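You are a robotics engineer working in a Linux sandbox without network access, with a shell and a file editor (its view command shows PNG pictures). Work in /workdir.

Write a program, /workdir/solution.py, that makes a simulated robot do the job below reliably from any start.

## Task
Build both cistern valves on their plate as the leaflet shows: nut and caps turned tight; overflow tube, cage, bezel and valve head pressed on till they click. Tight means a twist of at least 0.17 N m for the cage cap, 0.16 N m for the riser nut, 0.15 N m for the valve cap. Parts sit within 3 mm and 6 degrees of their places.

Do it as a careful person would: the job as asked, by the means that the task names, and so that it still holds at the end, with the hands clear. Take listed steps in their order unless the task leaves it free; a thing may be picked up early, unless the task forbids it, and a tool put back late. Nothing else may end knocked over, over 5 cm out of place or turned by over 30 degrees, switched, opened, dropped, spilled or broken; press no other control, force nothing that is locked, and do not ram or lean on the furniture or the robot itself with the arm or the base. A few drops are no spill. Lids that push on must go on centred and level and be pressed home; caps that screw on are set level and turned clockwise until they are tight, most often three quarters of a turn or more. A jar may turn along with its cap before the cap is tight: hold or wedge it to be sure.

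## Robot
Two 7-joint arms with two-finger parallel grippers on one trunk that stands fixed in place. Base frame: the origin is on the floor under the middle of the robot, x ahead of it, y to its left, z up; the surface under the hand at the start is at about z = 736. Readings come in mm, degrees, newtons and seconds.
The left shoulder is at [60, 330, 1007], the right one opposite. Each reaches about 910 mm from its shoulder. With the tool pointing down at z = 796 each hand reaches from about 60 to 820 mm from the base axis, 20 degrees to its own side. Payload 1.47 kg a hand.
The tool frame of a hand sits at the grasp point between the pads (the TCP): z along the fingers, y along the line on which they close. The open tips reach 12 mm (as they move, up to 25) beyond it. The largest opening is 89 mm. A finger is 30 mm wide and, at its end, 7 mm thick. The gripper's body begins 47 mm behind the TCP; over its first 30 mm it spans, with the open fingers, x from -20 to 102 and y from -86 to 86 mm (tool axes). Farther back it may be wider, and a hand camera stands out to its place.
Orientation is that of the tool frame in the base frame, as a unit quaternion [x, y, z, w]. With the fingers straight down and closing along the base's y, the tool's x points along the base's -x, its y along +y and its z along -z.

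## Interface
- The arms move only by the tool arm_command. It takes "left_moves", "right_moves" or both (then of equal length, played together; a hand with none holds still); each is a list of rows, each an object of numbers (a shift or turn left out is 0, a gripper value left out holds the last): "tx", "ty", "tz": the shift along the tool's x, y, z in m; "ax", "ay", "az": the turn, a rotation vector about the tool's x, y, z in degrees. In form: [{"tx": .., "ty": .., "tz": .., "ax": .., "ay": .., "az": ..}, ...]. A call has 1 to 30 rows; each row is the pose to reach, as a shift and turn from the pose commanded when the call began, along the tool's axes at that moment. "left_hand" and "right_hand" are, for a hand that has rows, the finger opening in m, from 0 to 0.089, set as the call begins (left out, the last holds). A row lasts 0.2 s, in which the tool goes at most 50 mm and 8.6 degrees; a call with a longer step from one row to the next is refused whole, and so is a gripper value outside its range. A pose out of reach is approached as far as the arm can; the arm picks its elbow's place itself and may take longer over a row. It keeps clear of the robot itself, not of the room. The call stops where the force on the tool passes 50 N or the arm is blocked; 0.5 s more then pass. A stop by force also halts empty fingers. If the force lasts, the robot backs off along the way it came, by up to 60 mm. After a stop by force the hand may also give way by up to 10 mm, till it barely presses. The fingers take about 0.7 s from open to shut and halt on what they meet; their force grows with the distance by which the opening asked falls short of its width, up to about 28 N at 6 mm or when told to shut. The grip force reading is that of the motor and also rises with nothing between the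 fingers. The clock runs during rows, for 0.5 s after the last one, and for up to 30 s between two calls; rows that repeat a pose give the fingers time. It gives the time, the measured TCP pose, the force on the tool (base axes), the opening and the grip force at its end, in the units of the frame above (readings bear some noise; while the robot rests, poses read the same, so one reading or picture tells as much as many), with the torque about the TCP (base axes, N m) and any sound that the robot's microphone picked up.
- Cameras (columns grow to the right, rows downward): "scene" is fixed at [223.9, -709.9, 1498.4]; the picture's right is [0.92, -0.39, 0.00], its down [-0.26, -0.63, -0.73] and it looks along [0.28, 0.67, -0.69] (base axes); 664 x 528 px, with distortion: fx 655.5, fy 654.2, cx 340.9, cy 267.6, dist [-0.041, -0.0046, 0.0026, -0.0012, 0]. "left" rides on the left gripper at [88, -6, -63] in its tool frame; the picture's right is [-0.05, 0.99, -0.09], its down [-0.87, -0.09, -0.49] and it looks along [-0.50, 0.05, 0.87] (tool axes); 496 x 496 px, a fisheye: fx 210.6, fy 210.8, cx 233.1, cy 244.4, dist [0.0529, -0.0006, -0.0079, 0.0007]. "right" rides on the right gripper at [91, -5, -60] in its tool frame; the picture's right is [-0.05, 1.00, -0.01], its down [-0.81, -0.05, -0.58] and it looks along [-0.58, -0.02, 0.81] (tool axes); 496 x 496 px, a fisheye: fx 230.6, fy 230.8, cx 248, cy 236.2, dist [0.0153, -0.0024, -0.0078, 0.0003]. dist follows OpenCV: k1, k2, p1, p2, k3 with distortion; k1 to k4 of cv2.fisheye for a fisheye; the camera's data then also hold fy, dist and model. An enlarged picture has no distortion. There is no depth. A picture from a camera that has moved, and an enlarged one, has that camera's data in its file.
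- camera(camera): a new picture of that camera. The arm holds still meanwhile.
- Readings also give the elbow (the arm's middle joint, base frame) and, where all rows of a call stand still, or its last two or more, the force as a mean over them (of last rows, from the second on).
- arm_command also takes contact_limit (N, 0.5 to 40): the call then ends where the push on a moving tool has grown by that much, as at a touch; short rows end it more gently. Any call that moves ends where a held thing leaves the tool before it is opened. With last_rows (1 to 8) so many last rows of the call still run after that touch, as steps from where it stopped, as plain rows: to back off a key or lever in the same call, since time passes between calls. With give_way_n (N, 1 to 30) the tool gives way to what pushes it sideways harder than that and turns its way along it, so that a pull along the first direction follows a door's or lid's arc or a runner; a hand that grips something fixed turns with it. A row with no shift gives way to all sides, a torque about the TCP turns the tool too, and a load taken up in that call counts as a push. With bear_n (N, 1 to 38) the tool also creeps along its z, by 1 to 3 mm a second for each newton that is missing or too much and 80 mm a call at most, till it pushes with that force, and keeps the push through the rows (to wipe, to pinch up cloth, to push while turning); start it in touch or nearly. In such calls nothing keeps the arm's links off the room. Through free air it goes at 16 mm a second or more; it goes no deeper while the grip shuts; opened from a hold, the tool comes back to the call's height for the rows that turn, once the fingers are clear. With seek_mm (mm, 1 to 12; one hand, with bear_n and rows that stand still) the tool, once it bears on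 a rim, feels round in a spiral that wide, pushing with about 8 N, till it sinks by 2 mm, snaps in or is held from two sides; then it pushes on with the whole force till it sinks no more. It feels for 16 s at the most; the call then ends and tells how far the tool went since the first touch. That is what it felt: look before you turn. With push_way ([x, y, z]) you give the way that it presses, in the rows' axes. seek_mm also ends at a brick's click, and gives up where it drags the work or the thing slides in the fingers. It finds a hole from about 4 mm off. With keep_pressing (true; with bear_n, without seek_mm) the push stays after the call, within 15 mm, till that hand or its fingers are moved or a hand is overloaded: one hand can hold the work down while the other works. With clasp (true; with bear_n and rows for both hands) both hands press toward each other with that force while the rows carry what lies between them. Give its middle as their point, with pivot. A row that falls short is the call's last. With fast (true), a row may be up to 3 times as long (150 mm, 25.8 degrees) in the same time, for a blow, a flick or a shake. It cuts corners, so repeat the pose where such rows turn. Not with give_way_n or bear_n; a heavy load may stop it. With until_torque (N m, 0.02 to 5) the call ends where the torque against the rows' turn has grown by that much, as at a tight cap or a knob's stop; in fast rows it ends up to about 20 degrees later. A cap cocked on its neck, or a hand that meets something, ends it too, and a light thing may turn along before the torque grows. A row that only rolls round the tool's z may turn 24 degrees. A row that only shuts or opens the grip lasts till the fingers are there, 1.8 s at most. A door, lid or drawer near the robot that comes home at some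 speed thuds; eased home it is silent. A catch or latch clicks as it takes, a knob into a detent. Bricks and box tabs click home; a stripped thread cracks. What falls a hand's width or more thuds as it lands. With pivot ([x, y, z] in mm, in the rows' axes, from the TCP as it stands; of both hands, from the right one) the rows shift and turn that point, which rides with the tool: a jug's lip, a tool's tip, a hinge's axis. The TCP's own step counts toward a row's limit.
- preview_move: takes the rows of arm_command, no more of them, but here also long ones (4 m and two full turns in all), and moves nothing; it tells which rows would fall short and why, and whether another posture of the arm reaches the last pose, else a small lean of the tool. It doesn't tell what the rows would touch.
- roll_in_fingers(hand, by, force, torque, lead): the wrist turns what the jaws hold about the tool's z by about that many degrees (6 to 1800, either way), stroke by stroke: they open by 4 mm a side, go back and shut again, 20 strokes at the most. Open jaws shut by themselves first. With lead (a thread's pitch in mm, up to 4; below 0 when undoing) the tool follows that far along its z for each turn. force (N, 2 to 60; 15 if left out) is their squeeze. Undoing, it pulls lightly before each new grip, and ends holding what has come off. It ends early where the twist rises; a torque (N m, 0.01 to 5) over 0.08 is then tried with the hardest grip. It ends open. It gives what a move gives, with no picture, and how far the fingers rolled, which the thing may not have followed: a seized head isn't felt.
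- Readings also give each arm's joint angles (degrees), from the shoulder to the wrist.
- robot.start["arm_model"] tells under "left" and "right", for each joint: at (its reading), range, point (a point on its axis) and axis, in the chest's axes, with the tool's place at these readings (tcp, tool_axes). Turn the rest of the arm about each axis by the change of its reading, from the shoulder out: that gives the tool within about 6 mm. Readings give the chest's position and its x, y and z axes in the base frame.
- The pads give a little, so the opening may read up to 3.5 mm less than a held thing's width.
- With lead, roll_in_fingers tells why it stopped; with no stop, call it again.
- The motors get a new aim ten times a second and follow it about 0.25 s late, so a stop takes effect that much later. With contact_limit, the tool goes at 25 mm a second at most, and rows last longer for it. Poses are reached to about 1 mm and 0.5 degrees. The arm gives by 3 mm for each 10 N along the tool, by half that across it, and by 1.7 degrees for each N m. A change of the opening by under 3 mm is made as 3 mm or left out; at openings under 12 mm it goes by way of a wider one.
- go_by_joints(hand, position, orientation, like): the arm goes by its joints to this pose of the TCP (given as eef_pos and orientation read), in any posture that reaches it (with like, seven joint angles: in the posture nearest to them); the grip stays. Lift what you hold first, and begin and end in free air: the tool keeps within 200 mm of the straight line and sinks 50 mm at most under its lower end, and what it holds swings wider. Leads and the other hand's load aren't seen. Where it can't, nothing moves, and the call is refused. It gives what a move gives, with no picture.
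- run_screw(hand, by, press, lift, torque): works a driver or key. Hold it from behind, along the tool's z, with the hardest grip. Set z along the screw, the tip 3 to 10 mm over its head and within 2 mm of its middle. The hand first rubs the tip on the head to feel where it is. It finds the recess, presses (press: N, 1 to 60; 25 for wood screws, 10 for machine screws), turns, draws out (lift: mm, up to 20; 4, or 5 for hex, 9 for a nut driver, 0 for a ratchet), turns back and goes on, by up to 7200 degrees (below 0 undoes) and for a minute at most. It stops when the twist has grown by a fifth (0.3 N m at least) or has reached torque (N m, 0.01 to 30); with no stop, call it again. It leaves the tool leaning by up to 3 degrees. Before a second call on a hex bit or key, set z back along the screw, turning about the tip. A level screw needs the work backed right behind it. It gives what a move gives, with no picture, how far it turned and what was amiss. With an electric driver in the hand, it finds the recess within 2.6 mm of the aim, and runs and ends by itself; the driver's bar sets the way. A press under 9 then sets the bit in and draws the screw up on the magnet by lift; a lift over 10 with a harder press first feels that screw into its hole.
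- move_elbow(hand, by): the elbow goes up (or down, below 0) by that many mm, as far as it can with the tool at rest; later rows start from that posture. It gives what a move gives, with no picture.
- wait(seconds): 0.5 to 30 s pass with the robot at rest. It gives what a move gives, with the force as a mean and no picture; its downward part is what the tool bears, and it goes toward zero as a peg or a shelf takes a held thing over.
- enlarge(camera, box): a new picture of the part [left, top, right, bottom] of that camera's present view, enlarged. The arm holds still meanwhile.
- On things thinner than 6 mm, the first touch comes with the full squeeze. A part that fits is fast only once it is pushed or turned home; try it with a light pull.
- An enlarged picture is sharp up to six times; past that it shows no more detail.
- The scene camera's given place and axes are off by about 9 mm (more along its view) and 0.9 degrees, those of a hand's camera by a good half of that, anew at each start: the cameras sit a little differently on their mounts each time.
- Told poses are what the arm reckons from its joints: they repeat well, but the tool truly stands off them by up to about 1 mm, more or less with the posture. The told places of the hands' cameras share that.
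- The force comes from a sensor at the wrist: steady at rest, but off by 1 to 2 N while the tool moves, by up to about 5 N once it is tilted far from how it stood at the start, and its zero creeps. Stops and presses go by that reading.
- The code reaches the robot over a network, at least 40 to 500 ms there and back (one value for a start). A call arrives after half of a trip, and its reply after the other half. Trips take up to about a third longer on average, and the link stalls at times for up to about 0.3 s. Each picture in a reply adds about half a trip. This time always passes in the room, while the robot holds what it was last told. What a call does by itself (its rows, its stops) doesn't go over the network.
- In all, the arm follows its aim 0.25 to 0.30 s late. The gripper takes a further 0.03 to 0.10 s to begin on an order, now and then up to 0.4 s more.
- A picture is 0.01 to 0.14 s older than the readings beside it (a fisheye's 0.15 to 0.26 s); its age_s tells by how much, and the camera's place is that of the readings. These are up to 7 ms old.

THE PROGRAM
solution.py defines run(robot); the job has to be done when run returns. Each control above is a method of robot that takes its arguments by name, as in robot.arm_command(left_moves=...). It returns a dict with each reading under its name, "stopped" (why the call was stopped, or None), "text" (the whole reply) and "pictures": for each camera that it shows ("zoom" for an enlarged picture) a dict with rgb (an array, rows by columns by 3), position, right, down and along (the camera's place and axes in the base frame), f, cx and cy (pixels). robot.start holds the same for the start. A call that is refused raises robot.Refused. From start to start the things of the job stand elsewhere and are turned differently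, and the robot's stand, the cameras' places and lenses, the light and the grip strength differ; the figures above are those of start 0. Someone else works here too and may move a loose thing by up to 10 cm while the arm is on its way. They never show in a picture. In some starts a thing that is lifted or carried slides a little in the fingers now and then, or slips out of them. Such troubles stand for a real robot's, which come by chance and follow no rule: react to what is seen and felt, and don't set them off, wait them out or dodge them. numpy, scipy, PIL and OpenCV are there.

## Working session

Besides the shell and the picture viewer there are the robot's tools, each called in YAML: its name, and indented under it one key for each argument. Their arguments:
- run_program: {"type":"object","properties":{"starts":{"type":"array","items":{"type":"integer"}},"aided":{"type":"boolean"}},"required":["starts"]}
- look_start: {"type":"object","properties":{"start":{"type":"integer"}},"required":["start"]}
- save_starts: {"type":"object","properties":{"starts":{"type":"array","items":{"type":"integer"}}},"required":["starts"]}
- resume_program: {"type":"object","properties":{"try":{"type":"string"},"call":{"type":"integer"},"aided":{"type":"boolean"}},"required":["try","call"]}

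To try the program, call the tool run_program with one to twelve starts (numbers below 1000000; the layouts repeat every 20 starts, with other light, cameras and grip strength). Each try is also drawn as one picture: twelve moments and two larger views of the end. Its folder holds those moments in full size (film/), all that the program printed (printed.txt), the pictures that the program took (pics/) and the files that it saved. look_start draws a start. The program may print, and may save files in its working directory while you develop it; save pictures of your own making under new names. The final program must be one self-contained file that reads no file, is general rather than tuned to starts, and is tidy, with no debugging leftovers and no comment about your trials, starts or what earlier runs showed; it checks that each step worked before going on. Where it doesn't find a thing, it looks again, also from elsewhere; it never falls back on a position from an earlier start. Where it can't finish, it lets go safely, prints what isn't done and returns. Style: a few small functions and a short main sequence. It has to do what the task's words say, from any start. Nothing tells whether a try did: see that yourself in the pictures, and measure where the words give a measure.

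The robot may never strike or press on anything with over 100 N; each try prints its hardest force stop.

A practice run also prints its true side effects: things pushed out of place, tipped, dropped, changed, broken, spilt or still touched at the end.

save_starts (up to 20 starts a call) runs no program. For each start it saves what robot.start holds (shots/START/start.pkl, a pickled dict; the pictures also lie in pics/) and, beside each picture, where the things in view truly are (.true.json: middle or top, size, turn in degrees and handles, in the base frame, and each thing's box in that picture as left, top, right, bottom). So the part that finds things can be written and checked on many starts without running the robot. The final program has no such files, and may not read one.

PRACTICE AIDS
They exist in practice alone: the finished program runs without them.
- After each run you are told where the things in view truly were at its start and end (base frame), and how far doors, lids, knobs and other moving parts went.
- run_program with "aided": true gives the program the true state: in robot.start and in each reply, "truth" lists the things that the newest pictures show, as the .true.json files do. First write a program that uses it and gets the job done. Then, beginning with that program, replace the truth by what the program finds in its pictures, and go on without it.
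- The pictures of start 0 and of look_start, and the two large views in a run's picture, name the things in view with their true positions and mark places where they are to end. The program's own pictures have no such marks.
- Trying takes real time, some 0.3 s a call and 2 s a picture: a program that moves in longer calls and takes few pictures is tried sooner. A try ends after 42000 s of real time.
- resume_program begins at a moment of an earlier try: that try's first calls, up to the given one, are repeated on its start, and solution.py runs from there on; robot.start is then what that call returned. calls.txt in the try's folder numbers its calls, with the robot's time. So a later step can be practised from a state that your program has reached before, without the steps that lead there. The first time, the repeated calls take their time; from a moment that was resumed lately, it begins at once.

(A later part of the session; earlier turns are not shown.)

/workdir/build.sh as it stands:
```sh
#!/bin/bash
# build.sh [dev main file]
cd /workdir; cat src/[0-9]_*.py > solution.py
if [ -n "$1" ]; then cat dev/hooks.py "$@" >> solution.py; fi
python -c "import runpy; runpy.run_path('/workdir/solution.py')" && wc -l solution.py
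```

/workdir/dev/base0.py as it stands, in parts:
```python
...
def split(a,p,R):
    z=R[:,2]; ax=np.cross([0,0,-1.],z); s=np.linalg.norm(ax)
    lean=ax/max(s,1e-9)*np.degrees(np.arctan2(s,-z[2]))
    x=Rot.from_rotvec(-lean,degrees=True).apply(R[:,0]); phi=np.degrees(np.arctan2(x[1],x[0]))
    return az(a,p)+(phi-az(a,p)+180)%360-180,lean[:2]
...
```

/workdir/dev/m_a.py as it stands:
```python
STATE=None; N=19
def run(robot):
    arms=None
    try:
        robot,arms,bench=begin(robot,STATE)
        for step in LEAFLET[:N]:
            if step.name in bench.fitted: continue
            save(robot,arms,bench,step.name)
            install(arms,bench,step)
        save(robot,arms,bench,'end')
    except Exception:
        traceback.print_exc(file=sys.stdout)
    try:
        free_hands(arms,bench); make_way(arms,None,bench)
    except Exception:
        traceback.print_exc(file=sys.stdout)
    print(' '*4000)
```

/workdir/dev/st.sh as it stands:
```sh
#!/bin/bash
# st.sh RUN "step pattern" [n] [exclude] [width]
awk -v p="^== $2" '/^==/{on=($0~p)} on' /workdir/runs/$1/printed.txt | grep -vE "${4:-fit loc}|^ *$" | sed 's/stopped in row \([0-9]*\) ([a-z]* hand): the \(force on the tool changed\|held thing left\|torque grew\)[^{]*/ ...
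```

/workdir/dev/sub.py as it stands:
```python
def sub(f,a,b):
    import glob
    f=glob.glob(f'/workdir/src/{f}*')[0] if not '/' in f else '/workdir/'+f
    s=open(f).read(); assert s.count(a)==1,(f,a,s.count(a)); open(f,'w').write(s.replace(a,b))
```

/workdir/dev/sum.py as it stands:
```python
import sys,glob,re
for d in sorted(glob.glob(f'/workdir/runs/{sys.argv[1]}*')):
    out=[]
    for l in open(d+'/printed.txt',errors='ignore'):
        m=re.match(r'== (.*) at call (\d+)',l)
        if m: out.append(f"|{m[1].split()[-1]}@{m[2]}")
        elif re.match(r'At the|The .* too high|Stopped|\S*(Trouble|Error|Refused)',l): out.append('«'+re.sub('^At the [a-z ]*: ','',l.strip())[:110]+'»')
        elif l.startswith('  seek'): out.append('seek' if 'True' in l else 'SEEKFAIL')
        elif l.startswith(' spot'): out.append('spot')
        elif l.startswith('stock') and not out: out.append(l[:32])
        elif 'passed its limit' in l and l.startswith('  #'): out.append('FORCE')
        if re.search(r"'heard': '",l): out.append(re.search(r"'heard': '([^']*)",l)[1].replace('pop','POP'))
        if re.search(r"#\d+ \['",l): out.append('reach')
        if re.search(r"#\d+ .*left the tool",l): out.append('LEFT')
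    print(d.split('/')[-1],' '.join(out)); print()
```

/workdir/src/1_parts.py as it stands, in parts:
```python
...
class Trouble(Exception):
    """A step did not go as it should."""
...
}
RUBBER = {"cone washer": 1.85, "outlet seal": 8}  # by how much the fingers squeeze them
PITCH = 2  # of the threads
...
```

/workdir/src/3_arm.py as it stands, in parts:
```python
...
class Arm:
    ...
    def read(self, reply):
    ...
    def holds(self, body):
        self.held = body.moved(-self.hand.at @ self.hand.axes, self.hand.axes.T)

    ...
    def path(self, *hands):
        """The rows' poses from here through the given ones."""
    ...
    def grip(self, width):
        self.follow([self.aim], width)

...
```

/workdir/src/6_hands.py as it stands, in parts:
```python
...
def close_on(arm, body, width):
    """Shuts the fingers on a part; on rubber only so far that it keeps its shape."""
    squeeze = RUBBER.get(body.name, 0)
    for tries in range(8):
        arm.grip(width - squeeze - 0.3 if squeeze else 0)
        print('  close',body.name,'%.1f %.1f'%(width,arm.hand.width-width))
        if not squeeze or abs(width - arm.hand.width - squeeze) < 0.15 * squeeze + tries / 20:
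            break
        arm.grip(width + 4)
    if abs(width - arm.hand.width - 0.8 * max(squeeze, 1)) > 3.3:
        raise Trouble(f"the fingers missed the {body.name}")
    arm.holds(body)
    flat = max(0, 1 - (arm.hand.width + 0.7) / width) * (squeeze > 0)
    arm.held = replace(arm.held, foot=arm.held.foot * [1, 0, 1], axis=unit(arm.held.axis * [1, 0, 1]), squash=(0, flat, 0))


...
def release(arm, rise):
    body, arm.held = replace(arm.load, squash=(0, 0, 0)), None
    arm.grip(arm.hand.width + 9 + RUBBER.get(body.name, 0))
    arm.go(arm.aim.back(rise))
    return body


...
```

```bash
cd /workdir && dev/st.sh 057_start13 "cage cap" 500 "fit loc|held" 330 | grep -B1 -A1 "pop"; dev/st.sh 057_start13 "riser nut" 600 "fit loc|held" 170 | sed -n '16,34p'; for d in runs/057_*; do echo $d $(awk '/^==/{on=($0~"^== riser nut")} on' $d/printed.txt | grep -c until_torque) $(awk '/^==/{on=($0~"^== riser nut")} on' $d/printed.txt | grep strokes); done
```

```text
 24:0.03(2,4) 48:0.04(3,6) 72:0.04(3,6) 96:0.05(1,7) 120:0.05(1,6) 144:0.05(1,7) 168:0.03(1,7) 180:0.02(1,9)
 24:0.05(2,4) 48:0.06(2,6) 72:0.04(3,6) 96:0.06(4,8) 120:0.05(2,7) #1420 1828s arm_ l {'until_torque': np.float64(0.13)} 3 [550.3 165.4 899.4] F [1.2 0.3 5.9] M [-0.28 0.18 0.04] w 49.8 26.0 {'heard': 'pop'}
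 144:0.05(1,7)
 24:0.06(2,4) 48:0.04(2,5) 72:0.09(3,5) 96:0.03(3,7) 120:0.03(2,6) 144:0.04(2,6) 168:0.04(5,6) 170:-0.01(5,6)
 24:0.06(1,4) 48:0.06(1,4) 72:0.06(2,7) 96:-0.02(1,5) 120:0.06(1,8) 144:0.05(1,7) 168:-0.03(1,6) 170:-0.01(3,7)
 24:0.07(2,4) 48:0.04(4,6) 72:0.06(0,4) 96:0.08(2,6) 120:0.03(3,6) 144:0.01(3,7) 168:0.05(6,6) 170:0.06(4,6)
 24:0.07(0,3) 48:0.08(1,5) 72:0.09(1,6) 96:0.06(1,5) 120:0.04(2,7) 144:0.05(2,6) 168:0.05(3,6) 170:0.05(3,7)
 24:0.03(0,2) 48:0.07(3,3) 72:0.12(1,4) 74:0.14(3,6) 76:0.15(1,7) 78:0.12(1,7) 80:0.10(0,7) 104:0.11(1,7) 128:0.12(3,7) 130:0.11(2,6) 132:0.12(1,9) 134:0.13(2,9) 136:0.14
 24:0.05(1,5) 48:0.06(1,6) 72:0.09(1,5) 96:0.09(1,7) 120:0.10(1,7) 144:0.10(3,7) 168:0.07(3,6) 170:0.08(4,7)
 24:0.05(1,4) 48:0.08(3,5) 72:0.10(0,4) 96:0.10(0,5) 120:0.10(1,6) 144:0.08(5,6) 168:0.09(4,7) 170:0.09(2,7)
 24:0.04(2,4) 48:0.08(2,7) 72:0.12(1,6) 74:0.13(3,7) 76:0.11(2,7) 100:0.05(2,6) 124:0.11(2,8) 148:0.08(2,7) 170:0.07(5,7)
 24:0.02(2,4) 48:0.10(1,3) 72:0.12(3,5) 74:0.12(1,5) 76:0.14(1,7) 78:0.13(1,7) 80:0.12(2,7) 82:0.14(1,7) 84:0.12(1,7) 86:0.16(3,6) 88:0.13(1,9) 90:0.11(1,9) 92:0.15(1,9) 
 24:0.06(2,3) 48:0.07(2,4) 72:0.13(1,6) 74:0.13(1,7) 76:0.15(1,7) 78:0.13(1,7) 80:0.10(1,6) 104:0.13(1,7) 106:0.16(2,6) 108:0.12(1,8) 110:0.11(2,8) 112:0.13(2,8) 114:0.12
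 24:0.08(1,3) 48:0.12(2,4) 50:0.10(1,6) 74:0.13(2,5) 76:0.14(1,6) 78:0.13(1,6) 80:0.13(1,7) 82:0.18(2,8) 84:0.15(2,9) 86:0.17(1,8) 88:0.15(1,8) 90:0.12(2,8) 92:0.18(1,8) 
 24:0.09(1,4) 48:0.10(1,6) 72:0.13(2,5) 74:0.14(1,7) 76:0.12(1,7) 78:0.14(1,7) 80:0.12(1,8) 82:0.12(1,8) 84:0.12(1,8) 86:0.10(2,8) 110:0.12(3,7) 112:0.14(1,7) 114:0.16(1,
 24:0.08(1,3) 48:0.07(1,3) 72:0.09(1,5) 96:0.07(4,7) 120:0.10(1,7) 144:0.11(1,6) 146:0.05(3,6) 170:0.11(8,7)
 24:0.07(1,4) 48:0.10(1,4) 72:0.11(1,5) 96:0.05(1,7) 120:0.06(1,7) 144:0.10(2,6) 168:0.11(1,7) #900 1111s arm_ r {'until_torque': np.float64(0.13)} 1 [551.0 49.5 789.1] F
 168:0.06(3,-0) 170:0.05(1,-0) 172:0.08(7,-0)
 24:0.05(1,3) 48:0.10(1,3) 72:0.08(1,6) 96:0.12(2,5) 98:0.10(1,6) 122:0.14(4,6) 124:0.14(2,7) 126:0.11(3,9) 150:0.15(4,5) 152:0.13(4,6) 154:0.13(2,7) 156:0.15(2,6) 158:0.
 24:0.04(1,4) 48:0.03(1,3) #938 1158s arm_ r {'until_torque': np.float64(0.13)} 3 [560.3 27.1 791.5] F [-0.2 0.1 0.1] M [0.14 -0.14 -0.08] w 38.4 28.2 row3 torque grew 
 68:0.03(1,1) 70:0.31(1,2) 72:0.34(1,6) 74:0.33(2,6) 76:0.30(3,5) 78:0.46(2,8)
 #949 untwist right [-29.6 -4.6 -1.6 96.7 -0.1 87.9 0.1] None
runs/057_start0 1 strokes right [ 13.68 37.59 125.61] 180
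runs/057_start1 0 strokes right [ 25.71 30.64 114.94] 180
runs/057_start11 2 strokes right [ 30.64 25.71 114.08] 180
runs/057_start12 1 strokes right [ 20. 34.64 116.88] 180
runs/057_start13 2 strokes right [ 25.71 30.64 105.04] 170
runs/057_start3 1 strokes right [ 0. 40. 142.3] 180
runs/057_start4 1 strokes right [ 20. 34.64 115.95] 180
runs/057_start6 1 strokes right [ 20. 34.64 116.85] 180
```

```bash
cd /workdir && cat > dev/tw.py <<'E'
import glob,re,sys
for name in('riser nut','cage cap','valve cap'):
  print(name)
  for d in sorted(glob.glob(f'runs/{sys.argv[1]}_*')):
    t=open(d+'/printed.txt',errors='ignore').read()
    if '== '+name not in t: continue
    t=t.split('== '+name)[1].split('\n== ')[0]
    v=[float(x) for x in re.findall(r' \d+:(-?\d\.\d\d)\(\d+,',t)]
    z=re.findall(r' after [\d.]+ col [\d.]+ \[(.*)\]',t); lv=re.findall(r'levels \[ *(\S+)',t)
    k=max([i for i,x in enumerate(v) if x<.2],default=0)
    print('  ',d[5:],'run max %.2f'%max(v[:max(k-3,1)],default=0),'end',*v[k:][-11:],'z',z and z[-1].split()[2],lv[-1:])
E
python dev/tw.py "05[47]"
```

```text
riser nut
   054_start10 run max 0.22 end -0.01 0.69 z 1.04 []
   054_start11 run max 0.16 end -0.18 0.3 0.25 0.27 0.44 z 1.3 []
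   054_start2 run max 0.10 end -0.07 0.25 0.25 0.23 0.26 0.4 z 0.49 []
   054_start5 run max 0.29 end -0.12 0.37 z 0.85 []
   054_start7 run max 0.24 end -0.09 0.31 0.25 0.31 0.45 z 1.22 []
   054_start8 run max 0.14 end -0.0 0.52 z 1.75 []
   054_start9 run max 0.33 end 0.19 0.28 0.37 z 2.27 []
   057_start0 run max 0.18 end 0.15 0.33 0.27 0.28 0.36 z 1.45 []
   057_start1 run max 0.09 end 0.16 0.2 0.22 0.24 0.23 0.25 0.27 0.27 0.26 0.23 0.42 z 2.65 []
   057_start11 run max 0.22 end -0.02 0.31 0.35 0.76 z 0.34 []
   057_start12 run max 0.10 end -0.13 0.24 0.29 0.32 0.33 0.5 z 0.45 []
   057_start13 run max 0.19 end 0.03 0.31 0.34 0.33 0.3 0.46 z 3.01 []
   057_start3 run max 0.30 end 0.06 0.88 z 1.02 []
   057_start4 run max 0.11 end 0.07 0.23 0.24 0.23 0.22 0.27 0.31 0.3 0.49 z 1.19 []
   057_start6 run max 0.12 end -0.22 0.29 0.28 0.22 0.25 0.23 0.45 z 2.1 []
cage cap
   054_start10 run max 0.32 end -0.17 0.62 z -0.22 ['109.09']
   054_start2 run max 0.04 end -0.2 0.23 0.25 0.27 0.3 0.32 0.31 0.31 0.55 z 0.64 ['116.73']
   054_start5 run max 0.30 end 0.02 0.75 z 0.16 ['120.09']
   054_start8 run max 0.31 end 0.04 0.68 z -1.13 ['114.99']
   054_start9 run max 0.30 end -0.04 0.72 z 0.23 ['121.46']
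   057_start0 run max 0.20 end -0.31 0.33 0.32 0.33 0.57 z -0.74 ['111.11']
   057_start1 run max 0.06 end -0.21 0.22 0.23 0.26 0.29 0.33 0.32 0.32 0.31 0.49 z -0.91 ['106.71']
   057_start12 run max 0.06 end -0.21 0.22 0.25 0.25 0.29 0.32 0.34 0.32 0.51 z -0.76 ['116.49']
   057_start13 run max 0.30 end 0.07 0.8 z -0.39 ['116.94']
   057_start3 run max 0.05 end 0.18 0.21 0.23 0.25 0.27 0.31 0.33 0.34 0.34 0.34 0.53 z -0.77 ['106.84']
   057_start4 run max 0.31 end 0.03 0.76 z 0.49 ['121.3']
   057_start6 run max 0.05 end -0.19 0.2 0.23 0.26 0.28 0.3 0.32 0.31 0.32 0.44 z -0.05 ['119.61']
valve cap
   054_start10 run max 0.05 end 0.01 0.38 z 1.58 []
   054_start2 run max 0.06 end 0.03 0.57 z 1.07 []
   054_start5 run max 0.04 end 0.17 0.2 0.22 0.23 0.25 0.26 0.26 0.26 0.39 z 1.32 []
   054_start8 run max 0.05 end 0.17 0.2 0.22 0.26 0.27 0.28 0.28 0.29 0.49 z 1.24 []
   054_start9 run max 0.06 end 0.18 0.21 0.22 0.25 0.27 0.3 0.3 0.31 0.29 0.6 z 0.29 []
   057_start0 run max 0.25 end 0.04 0.51 z 0.34 []
   057_start1 run max 0.05 end 0.19 0.22 0.25 0.26 0.29 0.3 0.3 0.34 0.34 0.27 0.27 z 3.13 []
   057_start12 run max 0.05 end 0.03 0.54 z 0.74 []
   057_start13 run max 0.06 end 0.05 0.29 0.53 z 1.19 []
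   057_start3 run max 0.04 end 0.04 0.36 z 0.75 []
   057_start4 run max 0.03 end -0.23 0.21 0.21 0.23 0.26 0.26 0.27 0.35 z 1.08 []
   057_start6 run max 0.04 end 0.03 0.42 z 1.89 []
```

```bash
cd /workdir && ./build.sh dev/m_a.py && python -c "import ast;ast.parse(open('solution.py').read())" && python -m pyflakes solution.py 2>/dev/null | head; df -h /workdir | tail -1; du -sh runs
```

```text
1710 solution.py
/dev/vda        252G  8.7G   73G  11% /
7.2G	runs
```

run_program:
  starts: [34,35,36,37,38,39,25,27,31]
  aided: true

```text
start 34: the program ran to its end; ended at 2168 s after 1547 calls; force stops 0; side effects: none; picture: runs/059_start34/film.png
truly, at the start (base frame, mm): outlet seal middle [602.0, -147.0, 756.0], turned 71.0 degrees; half flush float middle [595.0, 196.0, 760.0], turned 45.0 degrees; float spacer middle [420.0, -262.0, 756.0], turned -125.0 degrees; full flush float middle [318.0, -292.0, 756.0], turned -40.0 degrees; ring button middle [340.0, -110.0, 759.0], turned -8.0 degrees; centre button middle [551.0, -267.0, 761.0], turned 164.0 degrees; cone washer middle [441.0, -98.0, 752.0], turned 80.0 degrees; grit filter middle [288.0, -457.0, 758.0], turned -88.0 degrees; riser pipe middle [617.0, -345.0, 793.0], turned -54.0 degrees; float stop middle [503.0, 65.0, 754.0], turned 92.0 degrees; fill float middle [309.0, -361.0, 768.0], turned 166.0 degrees; diaphragm middle [511.0, 243.0, 755.0], turned 114.0 degrees; overflow tube middle [442.0, 260.0, 764.0], turned 180.0 degrees; valve cage middle [512.0, 429.0, 781.0], turned 24.0 degrees; cage cap middle [360.0, 337.0, 760.0], turned 123.0 degrees; button bezel middle [408.0, -561.0, 762.0], turned -133.0 degrees
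truly, at the end (base frame, mm): outlet seal middle [520.0, -40.0, 773.0], turned 115.0 degrees; half flush float middle [520.0, -39.0, 812.0], turned 14.0 degrees; float spacer middle [520.0, -39.0, 832.0], turned -170.0 degrees; full flush float middle [520.0, -39.0, 849.0], turned -85.0 degrees; ring button middle [520.0, -40.0, 912.0], turned -26.0 degrees; centre button middle [520.0, -39.0, 913.0], turned -93.0 degrees; cone washer middle [509.0, -164.0, 780.0], turned 87.0 degrees; grit filter middle [509.0, -164.0, 814.0], turned 32.0 degrees; riser pipe middle [509.0, -163.0, 829.0], turned -24.0 degrees; float stop middle [509.0, -164.0, 798.0], turned 49.0 degrees; fill float middle [509.0, -163.0, 825.0], turned -74.0 degrees; diaphragm middle [509.0, -164.0, 886.0], turned 62.0 degrees; overflow tube middle [520.0, -40.0, 822.0], turned 43.0 degrees; valve cage middle [519.0, -40.0, 825.0], turned 120.0 degrees; cage cap middle [519.0, -40.0, 885.0], turned -177.0 degrees; button bezel middle [519.0, -40.0, 901.0], turned -71.0 degrees

start 35: the program ran to its end; ended at 1896 s after 1401 calls; force stops 0; side effects: none; picture: runs/059_start35/film.png
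truly, at the start (base frame, mm): outlet seal middle [568.0, -288.0, 756.0], turned -83.0 degrees; half flush float middle [690.0, 582.0, 760.0], turned 0.0 degrees; float spacer middle [437.0, -20.0, 756.0], turned 2.0 degrees; full flush float middle [421.0, 110.0, 756.0], turned 158.0 degrees; ring button middle [484.0, 356.0, 759.0], turned 59.0 degrees; centre button middle [793.0, 349.0, 760.0], turned 55.0 degrees; cone washer middle [520.0, -213.0, 751.0], turned 30.0 degrees; grit filter middle [617.0, -133.0, 758.0], turned 69.0 degrees; riser pipe middle [737.0, -199.0, 793.0], turned -159.0 degrees; float stop middle [453.0, -366.0, 754.0], turned 150.0 degrees; fill float middle [710.0, 108.0, 767.0], turned 175.0 degrees; diaphragm middle [774.0, 5.0, 755.0], turned 5.0 degrees; overflow tube middle [441.0, 459.0, 764.0], turned -120.0 degrees; valve cage middle [849.0, 507.0, 781.0], turned -27.0 degrees; cage cap middle [500.0, 86.0, 759.0], turned -157.0 degrees; button bezel middle [605.0, 349.0, 762.0], turned 22.0 degrees
truly, at the end (base frame, mm): outlet seal middle [611.0, 154.0, 773.0], turned -34.0 degrees; half flush float middle [611.0, 154.0, 812.0], turned -13.0 degrees; float spacer middle [611.0, 154.0, 834.0], turned 31.0 degrees; full flush float middle [611.0, 154.0, 851.0], turned 173.0 degrees; ring button middle [484.0, 356.0, 759.0], turned 59.0 degrees; centre button middle [793.0, 349.0, 760.0], turned 55.0 degrees; cone washer middle [611.0, 26.0, 780.0], turned 114.0 degrees; grit filter middle [612.0, 26.0, 815.0], turned 84.0 degrees; riser pipe middle [611.0, 26.0, 830.0], turned -114.0 degrees; float stop middle [611.0, 26.0, 799.0], turned -163.0 degrees; fill float middle [611.0, 26.0, 826.0], turned 130.0 degrees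; diaphragm middle [774.0, 5.0, 755.0], turned 5.0 degrees; overflow tube middle [611.0, 154.0, 823.0], turned -53.0 degrees; valve cage middle [866.0, 511.0, 781.0], turned -26.0 degrees; cage cap middle [500.0, 86.0, 759.0], turned -157.0 degrees; button bezel middle [605.0, 349.0, 762.0], turned 22.0 degrees

start 36: the program ran to its end; ended at 918 s after 651 calls; force stops 0; side effects: none; picture: runs/059_start36/film.png
truly, at the start (base frame, mm): outlet seal middle [450.0, -374.0, 747.0], turned -167.0 degrees; half flush float middle [461.0, -79.0, 751.0], turned -86.0 degrees; float spacer middle [575.0, -367.0, 747.0], turned 110.0 degrees; full flush float middle [430.0, -267.0, 747.0], turned 47.0 degrees; ring button middle [435.0, 138.0, 750.0], turned 47.0 degrees; centre button middle [550.0, -498.0, 752.0], turned -42.0 degrees; cone washer middle [720.0, -257.0, 741.0], turned 89.0 degrees; grit filter middle [455.0, 45.0, 749.0], turned -131.0 degrees; riser pipe middle [369.0, -208.0, 786.0], turned -118.0 degrees; float stop middle [644.0, -270.0, 745.0], turned -119.0 degrees; fill float middle [687.0, -68.0, 759.0], turned -148.0 degrees; diaphragm middle [475.0, 225.0, 746.0], turned -31.0 degrees; overflow tube middle [855.0, 237.0, 755.0], turned -34.0 degrees; valve cage middle [710.0, 194.0, 773.0], turned 88.0 degrees; cage cap middle [468.0, 371.0, 750.0], turned 28.0 degrees; button bezel middle [551.0, 248.0, 753.0], turned 105.0 degrees
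truly, at the end (base frame, mm): outlet seal middle [451.0, -374.0, 747.0], turned -165.0 degrees; half flush float middle [461.0, -79.0, 751.0], turned -86.0 degrees; float spacer middle [575.0, -367.0, 747.0], turned 110.0 degrees; full flush float middle [430.0, -267.0, 747.0], turned 47.0 degrees; ring button middle [435.0, 138.0, 750.0], turned 47.0 degrees; centre button middle [550.0, -498.0, 752.0], turned -42.0 degrees; cone washer middle [557.0, -165.0, 773.0], turned -51.0 degrees; grit filter middle [455.0, 45.0, 749.0], turned -131.0 degrees; riser pipe middle [369.0, -208.0, 786.0], turned -118.0 degrees; float stop middle [644.0, -270.0, 745.0], turned -119.0 degrees; fill float middle [687.0, -68.0, 759.0], turned -148.0 degrees; diaphragm middle [475.0, 225.0, 746.0], turned -31.0 degrees; overflow tube middle [855.0, 237.0, 755.0], turned -34.0 degrees; valve cage middle [710.0, 194.0, 773.0], turned 88.0 degrees; cage cap middle [468.0, 371.0, 750.0], turned 28.0 degrees; button bezel middle [551.0, 248.0, 753.0], turned 105.0 degrees

start 37: the program ran to its end; ended at 3241 s after 2100 calls; force stops 0; side effects: none; picture: runs/059_start37/film.png
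truly, at the start (base frame, mm): outlet seal middle [506.0, 224.0, 759.0], turned -142.0 degrees; half flush float middle [403.0, -168.0, 763.0], turned 96.0 degrees; float spacer middle [325.0, 458.0, 759.0], turned 171.0 degrees; full flush float middle [404.0, 96.0, 759.0], turned 57.0 degrees; ring button middle [427.0, -49.0, 762.0], turned -150.0 degrees; centre button middle [683.0, 386.0, 764.0], turned 21.0 degrees; cone washer middle [538.0, -133.0, 754.0], turned 175.0 degrees; grit filter middle [516.0, -243.0, 761.0], turned 165.0 degrees; riser pipe middle [452.0, -259.0, 799.0], turned 37.0 degrees; float stop middle [610.0, -103.0, 757.0], turned 71.0 degrees; fill float middle [618.0, 68.0, 771.0], turned 131.0 degrees; diaphragm middle [460.0, -147.0, 758.0], turned -81.0 degrees; overflow tube middle [629.0, 321.0, 767.0], turned 115.0 degrees; valve cage middle [509.0, 373.0, 786.0], turned -152.0 degrees; cage cap middle [327.0, 325.0, 763.0], turned 127.0 degrees; button bezel middle [677.0, -214.0, 765.0], turned -66.0 degrees
truly, at the end (base frame, mm): outlet seal middle [523.0, 114.0, 778.0], turned -83.0 degrees; half flush float middle [524.0, 114.0, 819.0], turned 156.0 degrees; float spacer middle [524.0, 114.0, 842.0], turned 111.0 degrees; full flush float middle [524.0, 114.0, 861.0], turned -78.0 degrees; ring button middle [522.0, 114.0, 929.0], turned 0.0 degrees; centre button middle [523.0, 114.0, 931.0], turned -7.0 degrees; cone washer middle [523.0, -21.0, 785.0], turned -146.0 degrees; grit filter middle [522.0, -21.0, 822.0], turned -165.0 degrees; riser pipe middle [523.0, -21.0, 838.0], turned 64.0 degrees; float stop middle [522.0, -21.0, 805.0], turned 144.0 degrees; fill float middle [522.0, -21.0, 834.0], turned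 101.0 degrees; diaphragm middle [523.0, -22.0, 901.0], turned -7.0 degrees; overflow tube middle [523.0, 114.0, 831.0], turned -101.0 degrees; valve cage middle [523.0, 114.0, 834.0], turned 38.0 degrees; cage cap middle [523.0, 114.0, 899.0], turned 126.0 degrees; button bezel middle [523.0, 114.0, 918.0], turned 10.0 degrees

start 38: the program ran to its end; ended at 2600 s after 1838 calls; force stops 0; side effects: none; picture: runs/059_start38/film.png
truly, at the start (base frame, mm): outlet seal middle [748.0, -300.0, 746.0], turned -72.0 degrees; half flush float middle [759.0, 353.0, 750.0], turned -103.0 degrees; float spacer middle [513.0, 415.0, 745.0], turned 160.0 degrees; full flush float middle [381.0, -271.0, 745.0], turned -21.0 degrees; ring button middle [588.0, 376.0, 749.0], turned -23.0 degrees; centre button middle [389.0, 449.0, 750.0], turned -102.0 degrees; cone washer middle [675.0, -87.0, 740.0], turned 53.0 degrees; grit filter middle [409.0, -180.0, 748.0], turned -98.0 degrees; riser pipe middle [610.0, -195.0, 785.0], turned -42.0 degrees; float stop middle [417.0, 315.0, 743.0], turned -104.0 degrees; fill float middle [633.0, -11.0, 758.0], turned -29.0 degrees; diaphragm middle [629.0, 443.0, 744.0], turned -173.0 degrees; overflow tube middle [439.0, 69.0, 754.0], turned -171.0 degrees; valve cage middle [506.0, 315.0, 772.0], turned 76.0 degrees; cage cap middle [347.0, -91.0, 749.0], turned -101.0 degrees; button bezel middle [671.0, 88.0, 752.0], turned -118.0 degrees
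truly, at the end (base frame, mm): outlet seal middle [547.0, 110.0, 764.0], turned -29.0 degrees; half flush float middle [547.0, 109.0, 805.0], turned -28.0 degrees; float spacer middle [548.0, 110.0, 828.0], turned 40.0 degrees; full flush float middle [547.0, 109.0, 846.0], turned 8.0 degrees; ring button middle [548.0, 109.0, 914.0], turned -53.0 degrees; centre button middle [548.0, 109.0, 915.0], turned -148.0 degrees; cone washer middle [543.0, -25.0, 771.0], turned 114.0 degrees; grit filter middle [542.0, -25.0, 807.0], turned -98.0 degrees; riser pipe middle [542.0, -25.0, 824.0], turned -12.0 degrees; float stop middle [542.0, -25.0, 791.0], turned 108.0 degrees; fill float middle [542.0, -24.0, 820.0], turned -2.0 degrees; diaphragm middle [543.0, -25.0, 886.0], turned 97.0 degrees; overflow tube middle [547.0, 110.0, 817.0], turned 45.0 degrees; valve cage middle [547.0, 109.0, 820.0], turned 30.0 degrees; cage cap middle [547.0, 109.0, 884.0], turned -84.0 degrees; button bezel middle [547.0, 109.0, 902.0], turned -89.0 degrees

start 39: the program ran to its end; ended at 908 s after 655 calls; force stops 0; side effects: none; picture: runs/059_start39/film.png
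truly, at the start (base frame, mm): outlet seal middle [519.0, -384.0, 756.0], turned 39.0 degrees; half flush float middle [410.0, 368.0, 760.0], turned -173.0 degrees; float spacer middle [587.0, -293.0, 756.0], turned 140.0 degrees; full flush float middle [311.0, 397.0, 756.0], turned -23.0 degrees; ring button middle [417.0, -150.0, 759.0], turned 87.0 degrees; centre button middle [327.0, -159.0, 760.0], turned 0.0 degrees; cone washer middle [403.0, 69.0, 752.0], turned 158.0 degrees; grit filter middle [566.0, 48.0, 758.0], turned 110.0 degrees; riser pipe middle [557.0, 113.0, 791.0], turned -151.0 degrees; float stop middle [327.0, 143.0, 754.0], turned 4.0 degrees; fill float middle [356.0, -38.0, 767.0], turned 137.0 degrees; diaphragm middle [393.0, 470.0, 755.0], turned 66.0 degrees; overflow tube middle [474.0, 229.0, 768.0], turned 103.0 degrees; valve cage middle [291.0, 533.0, 780.0], turned -157.0 degrees; cage cap middle [610.0, 358.0, 759.0], turned 164.0 degrees; button bezel middle [645.0, -175.0, 762.0], turned -41.0 degrees
truly, at the end (base frame, mm): outlet seal middle [520.0, -382.0, 756.0], turned 35.0 degrees; half flush float middle [410.0, 368.0, 760.0], turned -173.0 degrees; float spacer middle [587.0, -293.0, 756.0], turned 140.0 degrees; full flush float middle [311.0, 397.0, 756.0], turned -23.0 degrees; ring button middle [417.0, -150.0, 759.0], turned 87.0 degrees; centre button middle [327.0, -159.0, 760.0], turned 0.0 degrees; cone washer middle [490.0, 13.0, 779.0], turned 121.0 degrees; grit filter middle [566.0, 48.0, 758.0], turned 110.0 degrees; riser pipe middle [557.0, 113.0, 791.0], turned -151.0 degrees; float stop middle [327.0, 143.0, 754.0], turned 4.0 degrees; fill float middle [356.0, -38.0, 767.0], turned 137.0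 degrees; diaphragm middle [393.0, 470.0, 755.0], turned 66.0 degrees; overflow tube middle [474.0, 229.0, 768.0], turned 103.0 degrees; valve cage middle [291.0, 533.0, 780.0], turned -157.0 degrees; cage cap middle [610.0, 358.0, 759.0], turned 164.0 degrees; button bezel middle [645.0, -175.0, 762.0], turned -41.0 degrees

start 25: the program ran to its end; ended at 1016 s after 689 calls; force stops 0; side effects: none; picture: runs/059_start25/film.png
truly, at the start (base frame, mm): outlet seal middle [533.0, 129.0, 752.0], turned -153.0 degrees; half flush float middle [397.0, 85.0, 756.0], turned 148.0 degrees; float spacer middle [541.0, 370.0, 752.0], turned -80.0 degrees; full flush float middle [375.0, -247.0, 752.0], turned 143.0 degrees; ring button middle [492.0, 261.0, 755.0], turned 78.0 degrees; centre button middle [732.0, 258.0, 757.0], turned 27.0 degrees; cone washer middle [336.0, -113.0, 747.0], turned 177.0 degrees; grit filter middle [641.0, -75.0, 754.0], turned 11.0 degrees; riser pipe middle [378.0, 0.0, 791.0], turned 64.0 degrees; float stop middle [394.0, -303.0, 750.0], turned 3.0 degrees; fill float middle [459.0, -252.0, 765.0], turned -107.0 degrees; diaphragm middle [368.0, -520.0, 751.0], turned -155.0 degrees; overflow tube middle [644.0, -188.0, 761.0], turned -21.0 degrees; valve cage middle [611.0, 259.0, 779.0], turned 96.0 degrees; cage cap middle [617.0, -454.0, 756.0], turned 152.0 degrees; button bezel middle [341.0, 240.0, 758.0], turned 8.0 degrees
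truly, at the end (base frame, mm): outlet seal middle [533.0, 129.0, 752.0], turned -147.0 degrees; half flush float middle [397.0, 85.0, 756.0], turned 148.0 degrees; float spacer middle [541.0, 370.0, 752.0], turned -80.0 degrees; full flush float middle [375.0, -247.0, 752.0], turned 143.0 degrees; ring button middle [492.0, 261.0, 755.0], turned 78.0 degrees; centre button middle [732.0, 258.0, 757.0], turned 27.0 degrees; cone washer middle [508.0, -138.0, 778.0], turned -172.0 degrees; grit filter middle [641.0, -75.0, 754.0], turned 11.0 degrees; riser pipe middle [378.0, 0.0, 791.0], turned 64.0 degrees; float stop middle [394.0, -303.0, 750.0], turned 3.0 degrees; fill float middle [459.0, -252.0, 765.0], turned -107.0 degrees; diaphragm middle [368.0, -520.0, 751.0], turned -155.0 degrees; overflow tube middle [644.0, -188.0, 761.0], turned -21.0 degrees; valve cage middle [611.0, 259.0, 779.0], turned 96.0 degrees; cage cap middle [617.0, -454.0, 756.0], turned 152.0 degrees; button bezel middle [341.0, 240.0, 758.0], turned 8.0 degrees

start 27: the program ran to its end; ended at 718 s after 618 calls; force stops 0; side effects: none; picture: runs/059_start27/film.png
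truly, at the start (base frame, mm): outlet seal middle [395.0, 400.0, 740.0], turned 55.0 degrees; half flush float middle [360.0, 116.0, 744.0], turned 1.0 degrees; float spacer middle [348.0, -565.0, 740.0], turned 172.0 degrees; full flush float middle [641.0, 251.0, 740.0], turned 135.0 degrees; ring button middle [426.0, 212.0, 743.0], turned -61.0 degrees; centre button middle [326.0, 224.0, 745.0], turned -158.0 degrees; cone washer middle [632.0, -124.0, 735.0], turned 83.0 degrees; grit filter middle [438.0, -74.0, 742.0], turned 109.0 degrees; riser pipe middle [586.0, -201.0, 779.0], turned -1.0 degrees; float stop middle [320.0, -141.0, 738.0], turned -40.0 degrees; fill float middle [376.0, -243.0, 752.0], turned 51.0 degrees; diaphragm middle [548.0, -477.0, 739.0], turned -166.0 degrees; overflow tube middle [719.0, 49.0, 749.0], turned 118.0 degrees; valve cage middle [756.0, 207.0, 766.0], turned -64.0 degrees; cage cap middle [550.0, -296.0, 744.0], turned -137.0 degrees; button bezel middle [433.0, 7.0, 747.0], turned 86.0 degrees
truly, at the end (base frame, mm): outlet seal middle [398.0, 398.0, 740.0], turned 55.0 degrees; half flush float middle [360.0, 116.0, 744.0], turned 1.0 degrees; float spacer middle [348.0, -565.0, 740.0], turned 172.0 degrees; full flush float middle [641.0, 251.0, 740.0], turned 135.0 degrees; ring button middle [426.0, 212.0, 743.0], turned -61.0 degrees; centre button middle [326.0, 224.0, 745.0], turned -158.0 degrees; cone washer middle [497.0, -155.0, 766.0], turned 49.0 degrees; grit filter middle [438.0, -74.0, 742.0], turned 109.0 degrees; riser pipe middle [586.0, -201.0, 779.0], turned -1.0 degrees; float stop middle [320.0, -141.0, 738.0], turned -40.0 degrees; fill float middle [376.0, -243.0, 752.0], turned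 51.0 degrees; diaphragm middle [548.0, -477.0, 739.0], turned -166.0 degrees; overflow tube middle [719.0, 49.0, 749.0], turned 118.0 degrees; valve cage middle [756.0, 207.0, 766.0], turned -64.0 degrees; cage cap middle [550.0, -296.0, 744.0], turned -137.0 degrees; button bezel middle [433.0, 7.0, 747.0], turned 86.0 degrees

start 31: the program ran to its end; ended at 2867 s after 2252 calls; force stops 0; side effects: none; picture: runs/059_start31/film.png
truly, at the start (base frame, mm): outlet seal middle [624.0, -248.0, 743.0], turned 52.0 degrees; half flush float middle [734.0, -292.0, 747.0], turned -180.0 degrees; float spacer middle [481.0, -298.0, 743.0], turned 149.0 degrees; full flush float middle [721.0, 165.0, 742.0], turned -80.0 degrees; ring button middle [484.0, 307.0, 746.0], turned 101.0 degrees; centre button middle [693.0, 300.0, 747.0], turned -57.0 degrees; cone washer middle [516.0, -39.0, 738.0], turned 32.0 degrees; grit filter middle [700.0, -51.0, 745.0], turned 26.0 degrees; riser pipe middle [741.0, -115.0, 780.0], turned -112.0 degrees; float stop middle [435.0, -379.0, 741.0], turned -82.0 degrees; fill float middle [416.0, -446.0, 754.0], turned 95.0 degrees; diaphragm middle [812.0, 395.0, 742.0], turned 98.0 degrees; overflow tube middle [505.0, 31.0, 751.0], turned 131.0 degrees; valve cage middle [889.0, 180.0, 768.0], turned -78.0 degrees; cage cap middle [567.0, 233.0, 746.0], turned -138.0 degrees; button bezel middle [527.0, -96.0, 748.0], turned -168.0 degrees
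truly, at the end (base frame, mm): outlet seal middle [638.0, -27.0, 760.0], turned 12.0 degrees; half flush float middle [637.0, -27.0, 799.0], turned 150.0 degrees; float spacer middle [638.0, -27.0, 821.0], turned 163.0 degrees; full flush float middle [637.0, -27.0, 838.0], turned -81.0 degrees; ring button middle [636.0, -27.0, 904.0], turned 71.0 degrees; centre button middle [637.0, -26.0, 906.0], turned 49.0 degrees; cone washer middle [624.0, -154.0, 767.0], turned -75.0 degrees; riser pipe middle [624.0, -155.0, 817.0], turned -127.0 degrees; float stop middle [623.0, -154.0, 786.0], turned -127.0 degrees; fill float middle [624.0, -155.0, 813.0], turned -159.0 degrees; diaphragm middle [624.0, -155.0, 877.0], turned -15.0 degrees; overflow tube middle [638.0, -27.0, 810.0], turned 129.0 degrees; valve cage middle [637.0, -28.0, 813.0], turned -83.0 degrees; cage cap middle [637.0, -28.0, 875.0], turned 178.0 degrees; button bezel middle [637.0, -27.0, 893.0], turned 56.0 degrees; riser nut middle [623.0, -155.0, 767.0], turned 35.0 degrees
```

```bash
cd /workdir; python dev/sum.py 059; dev/st.sh 059_start27 "outlet seal" 12 "fit loc|arm_"; grep -h "close outlet" runs/057*/printed.txt | tr '\n' ' '; grep -h "close cone" runs/059*/printed.txt | cut -c20-| tr '\n' ' '
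```

```text
059_start25 stock 19 level 739.1 scale 1.079 |washer@124 |seal@182 «the fingers missed the outlet seal.» «the fingers missed the outlet seal.» «the fingers missed the outlet seal.» «the outlet seal is nowhere to be seen.» «the outlet seal is nowhere to be seen.» «the outlet seal is nowhere to be seen.» «the outlet seal is nowhere to be seen.» «<run_path>.Trouble: the outlet seal could not be fitted»

059_start27 stock 19 level 739.0 scale 1.085 |washer@129 |seal@188 «the fingers missed the outlet seal.» «the fingers missed the outlet seal.» «the fingers missed the outlet seal.» «the fingers missed the outlet seal.» «the fingers missed the outlet seal.» «the fingers missed the outlet seal.» «the outlet seal is nowhere to be seen.» «<run_path>.Trouble: the outlet seal could not be fitted»

059_start31 stock 19 level 739.8 scale 1.022 |washer@126 |seal@192 «the fingers missed the outlet seal.» «the fingers missed the outlet seal.» «the fingers missed the outlet seal.» «the fingers missed the outlet seal.» «the fingers missed the outlet seal.» |filter@591 |tube@653 spot snap LEFT |pipe@762 |float@810 |nut@854 reach reach |spacer@1070 |stop@1111 |float@1152 |float@1198 |cage@1243 «something is in the way to the valve cage.» «something is in the way to the valve cage.» «something is in the way to the valve cage.» spot spot snap |head@1595 snap |cap@1644 |diaphragm@1786 spot |bezel@1851 POP snap |cap@1944 spot |button@2172 |button@2214 |end@2249

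059_start34 stock 19 level 740.1 scale 0.991 |washer@127 |seal@190 |filter@241 |tube@303 spot snap |pipe@381 |float@431 |nut@484 |spacer@738 |stop@784 |float@820 |float@868 |cage@912 spot seek snap LEFT |head@1017 snap |cap@1067 |diaphragm@1188 |bezel@1235 snap |cap@1295 |button@1469 |button@1509 |end@1545

059_start35 stock 19 level 739.8 scale 1.019 |washer@128 |seal@197 spot LEFT |filter@268 |tube@330 spot snap |pipe@407 |float@462 «the half flush float is not where it was.» |nut@530 |spacer@860 |stop@903 |float@941 |float@987 |cage@1032 «something is in the way to the valve cage.» «something is in the way to the valve cage.» «something is in the way to the valve cage.» «something is in the way to the valve cage.» «something is in the way to the valve cage.» «the valve cage is nowhere to be seen.» «the valve cage is nowhere to be seen.» «<run_path>.Trouble: the valve cage could not be fitted»

059_start36 stock 19 level 739.0 scale 1.086 |washer@127 |seal@191 «the fingers missed the outlet seal.» «the fingers missed the outlet seal.» «the fingers missed the outlet seal.» «the fingers missed the outlet seal.» «the fingers missed the outlet seal.» «the outlet seal is nowhere to be seen.» «the outlet seal is nowhere to be seen.» «<run_path>.Trouble: the outlet seal could not be fitted»

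059_start37 stock 19 level 739.1 scale 1.084 |washer@125 |seal@187 |filter@249 seek |tube@313 spot spot snap |pipe@409 |float@457 |nut@501 |spacer@1262 |stop@1313 |float@1354 |float@1398 |cage@1449 spot snap |head@1530 snap |cap@1579 |diaphragm@1710 |bezel@1776 snap |cap@1824 |button@2018 |button@2060 |end@2098

059_start38 stock 19 level 739.2 scale 1.073 |washer@125 thud «the cone washer has slipped.» |seal@237 |filter@295 seek |tube@364 spot snap |pipe@443 |float@501 LEFT «the left arm was stopped on its way.» spot spot |nut@622 LEFT reach reach |spacer@923 |stop@969 |float@1009 |float@1059 |cage@1102 spot snap |head@1185 snap |cap@1242 LEFT «the right arm did not get where it should.» |diaphragm@1429 |bezel@1472 seek snap LEFT |cap@1558 |button@1758 |button@1798 |end@1836

059_start39 stock 19 level 740.4 scale 0.961 |washer@125 |seal@188 «the fingers missed the outlet seal.» «the fingers missed the outlet seal.» «the fingers missed the outlet seal.» «the fingers missed the outlet seal.» «the fingers missed the outlet seal.» «the outlet seal is nowhere to be seen.» «the outlet seal is nowhere to be seen.» «<run_path>.Trouble: the outlet seal could not be fitted»

== outlet seal at call 188 256s
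 grip left [392.19 399.34 768.39] [-0. 0. -1.79] w 30.9 22
 measure outlet seal left 0.77 col 0.3 [0.49 3.3 0.36]
 press #201 [2. 747.8] 753.6:5(2) 753.8:0(0) drift [-0.1 0.]
 TOUCH outlet seal left 0.01 table 0.10
 close outlet seal 30.9 -5.3
 close outlet seal 30.9 -5.3
 close outlet seal 30.9 -4.9
 close outlet seal 30.9 -4.9
 close outlet seal 30.9 -4.9
 close outlet seal 30.9 -4.9
 close outlet seal 30.9 -5.3
  close outlet seal 27.4 -7.4   close outlet seal 28.6 -7.5   close outlet seal 29.1 -5.9   close outlet seal 28.4 -7.6   close outlet seal 28.4 -5.9   close outlet seal 28.3 -4.4   close outlet seal 28.3 -4.7   close outlet seal 28.3 -4.7   close outlet seal 28.3 -4.7   close outlet seal 28.3 -4.7   close outlet seal 28.3 -4.7   close outlet seal 28.3 -5.1   close outlet seal 30.2 -7.5   close outlet seal 28.2 -5.3   close outlet seal 28.2 -5.3   close outlet seal 28.2 -5.3   close outlet seal 28.2 -5.3   close outlet seal 30.5 -8.5  31.1 -1.6  31.2 -1.6  29.4 -1.8  28.6 -3.8  28.6 -3.4  28.6 -1.8  29.3 -2.8  29.3 -1.2  29.3 -1.2  29.3 -2.0  31.3 -1.7  31.2 -1.9  30.9 -1.3  30.9 -1.3  30.9 -1.6  30.9 -1.6  27.7 -1.2  27.7 -1.9 
```

```bash
cd /workdir && python - <<'E'
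import sys; sys.path.insert(0,'dev')
from sub import sub
s=open('src/6_hands.py').read()
a=s.index('    squeeze = RUBBER.get(body.name, 0)\n'); b=s.index('    arm.holds(body)\n    flat')
s=s[:a]+'''    soft, (least, most) = body.name in RUBBER, RUBBER.get(body.name, (-2.5, 4))
    for slack in np.arange(10 if soft else 1) / 20:
        arm.grip(soft * (width - (least + most) / 2 - 0.3))
        print('  close',body.name,'%.1f %.1f'%(width,arm.hand.width-width))
        if least - slack < width - arm.hand.width < most + slack:
            break
        arm.grip(max(width, arm.hand.width) + 4)
    else:
        raise Trouble(f"the fingers missed the {body.name}")
'''+s[b:]
open('src/6_hands.py','w').write(s)
sub('6_','''/ width) * (squeeze > 0)''','''/ width) * soft''')
sub('6_','''RUBBER.get(body.name, 0))''','''np.mean(RUBBER.get(body.name, 0)))''')
sub('1_','''RUBBER = {"cone washer": 1.85, "outlet seal": 8}  # by how much the fingers squeeze them''','''RUBBER = {"cone washer": (1.55, 2.15), "outlet seal": (3, 12)}  # by how much the fingers may squeeze them''')
E
dev/st.sh 059_start35 "valve cage" 12 "fit loc|^stock" ; dev/st.sh 059_start31 "valve cage" 22 "fit loc|^stock"
```

```text
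== valve cage at call 1032 1408s
 grip left [865.69 497.63 777.58] [-2.24 -36.73 -48.66] w 50.9 22
 measure valve cage left 0.60 col 0.4 [2.68 -2.7 0.75]
 #1045 1432s arm_ l {'contact_limit': 4} 15 [843.7 499.1 814.1] F [0.5 0.2 -1.0] M [-0.03 -0.06 -0.01] w 72.8 0.1 row6 force on the tool changed 
At the valve cage: something is in the way to the valve cage.
 grip left [868.47 498.4 777.3] [-2.04 -36.73 -48.37] w 50.9 22
 measure valve cage left 0.60 col 0.5 [0.63 -0.01 1.11]
 #1075 1473s arm_ l {'contact_limit': 4} 16 [847.5 499.4 814.3] F [0.3 0.0 -0.7] M [-0.01 -0.06 -0.01] w 72.8 0.0 row6 force on the tool changed 
At the valve cage: something is in the way to the valve cage.
 grip left [871.41 500.23 777.09] [-2.01 -36.75 -48.4] w 50.9 22
 measure valve cage left 0.62 col 0.5 [0.81 -0.25 0.85]
 #1103 1513s arm_ l {'contact_limit': 4} 16 [849.8 500.6 813.5] F [0.1 0.4 -1.0] M [-0.04 -0.09 -0.01] w 72.8 0.2 row6 force on the tool changed 
== valve cage at call 1243 1512s
 grip left [877.38 166.25 783.44] [-29.27 -36.1 -86.4] w 51.1 7
 measure valve cage left 0.59 col 0.2 [-3.1 -0.78 1.09]
 #1253 1537s arm_ l {'contact_limit': 4} 15 [866.7 178.9 796.9] F [-0.7 -1.5 0.1] M [0.17 -0.06 0.16] w 58.0 0.0 row9 force on the tool changed 
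At the valve cage: something is in the way to the valve cage.
 grip left [884.16 163.48 783.35] [-29.25 -36. -86.46] w 51.1 7
 measure valve cage left 0.63 col 0.0 [-0.8 -0.75 -0.24]
 #1338 1635s arm_ l {'contact_limit': 4} 15 [872.2 175.5 796.8] F [-0.6 -1.5 0.2] M [0.16 -0.04 0.15] w 58.0 0.1 row9 force on the tool changed 
At the valve cage: something is in the way to the valve cage.
 grip left [890.13 160.19 783.54] [-29.42 -35.91 -86.52] w 51.1 22
 measure valve cage left 0.50 col 0.1 [-0.67 -0.58 -0.08]
 #1421 1733s arm_ l {'contact_limit': 4} 16 [878.5 171.7 797.4] F [-0.6 -1.4 0.1] M [0.16 -0.06 0.15] w 72.8 0.0 row10 force on the tool changed 
At the valve cage: something is in the way to the valve cage.
 grip left [894.96 151.24 785.06] [-14.02 -37.83 -81.44] w 51.1 14
 #1497 untwist left [5.8 -4.8 0.0 98.1 -0.1 86.8 0.0] None
 measure valve cage left 0.60 col 0.2 [0.28 -0.36 0.1]
 #1508 1845s arm_ l {'left_hand': 0.0} 1 [894.6 151.4 779.2] F [0.0 -1.4 0.4] M [0.22 -0.02 0.11] w 50.7 27.6 
 close valve cage 51.1 -0.4
 LOAD valve cage left 0.39 [0.15 0.1 0.18]
 held [-73.59 0.01 -20.21] [49.43 -0.01] [([-1.0 0.9 5.9] 102)]
 spot [443.27 77.89 785.86] [-30.71 -23.86 -89.47]
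 #1516 1867s arm_ l {'contact_limit': 3} 22 [444.3 77.9 780.4] F [-0.6 -0.8 2.0] M [0.19 -0.01 0.07] w 50.7 27.5 row17 force on the tool changed 
```

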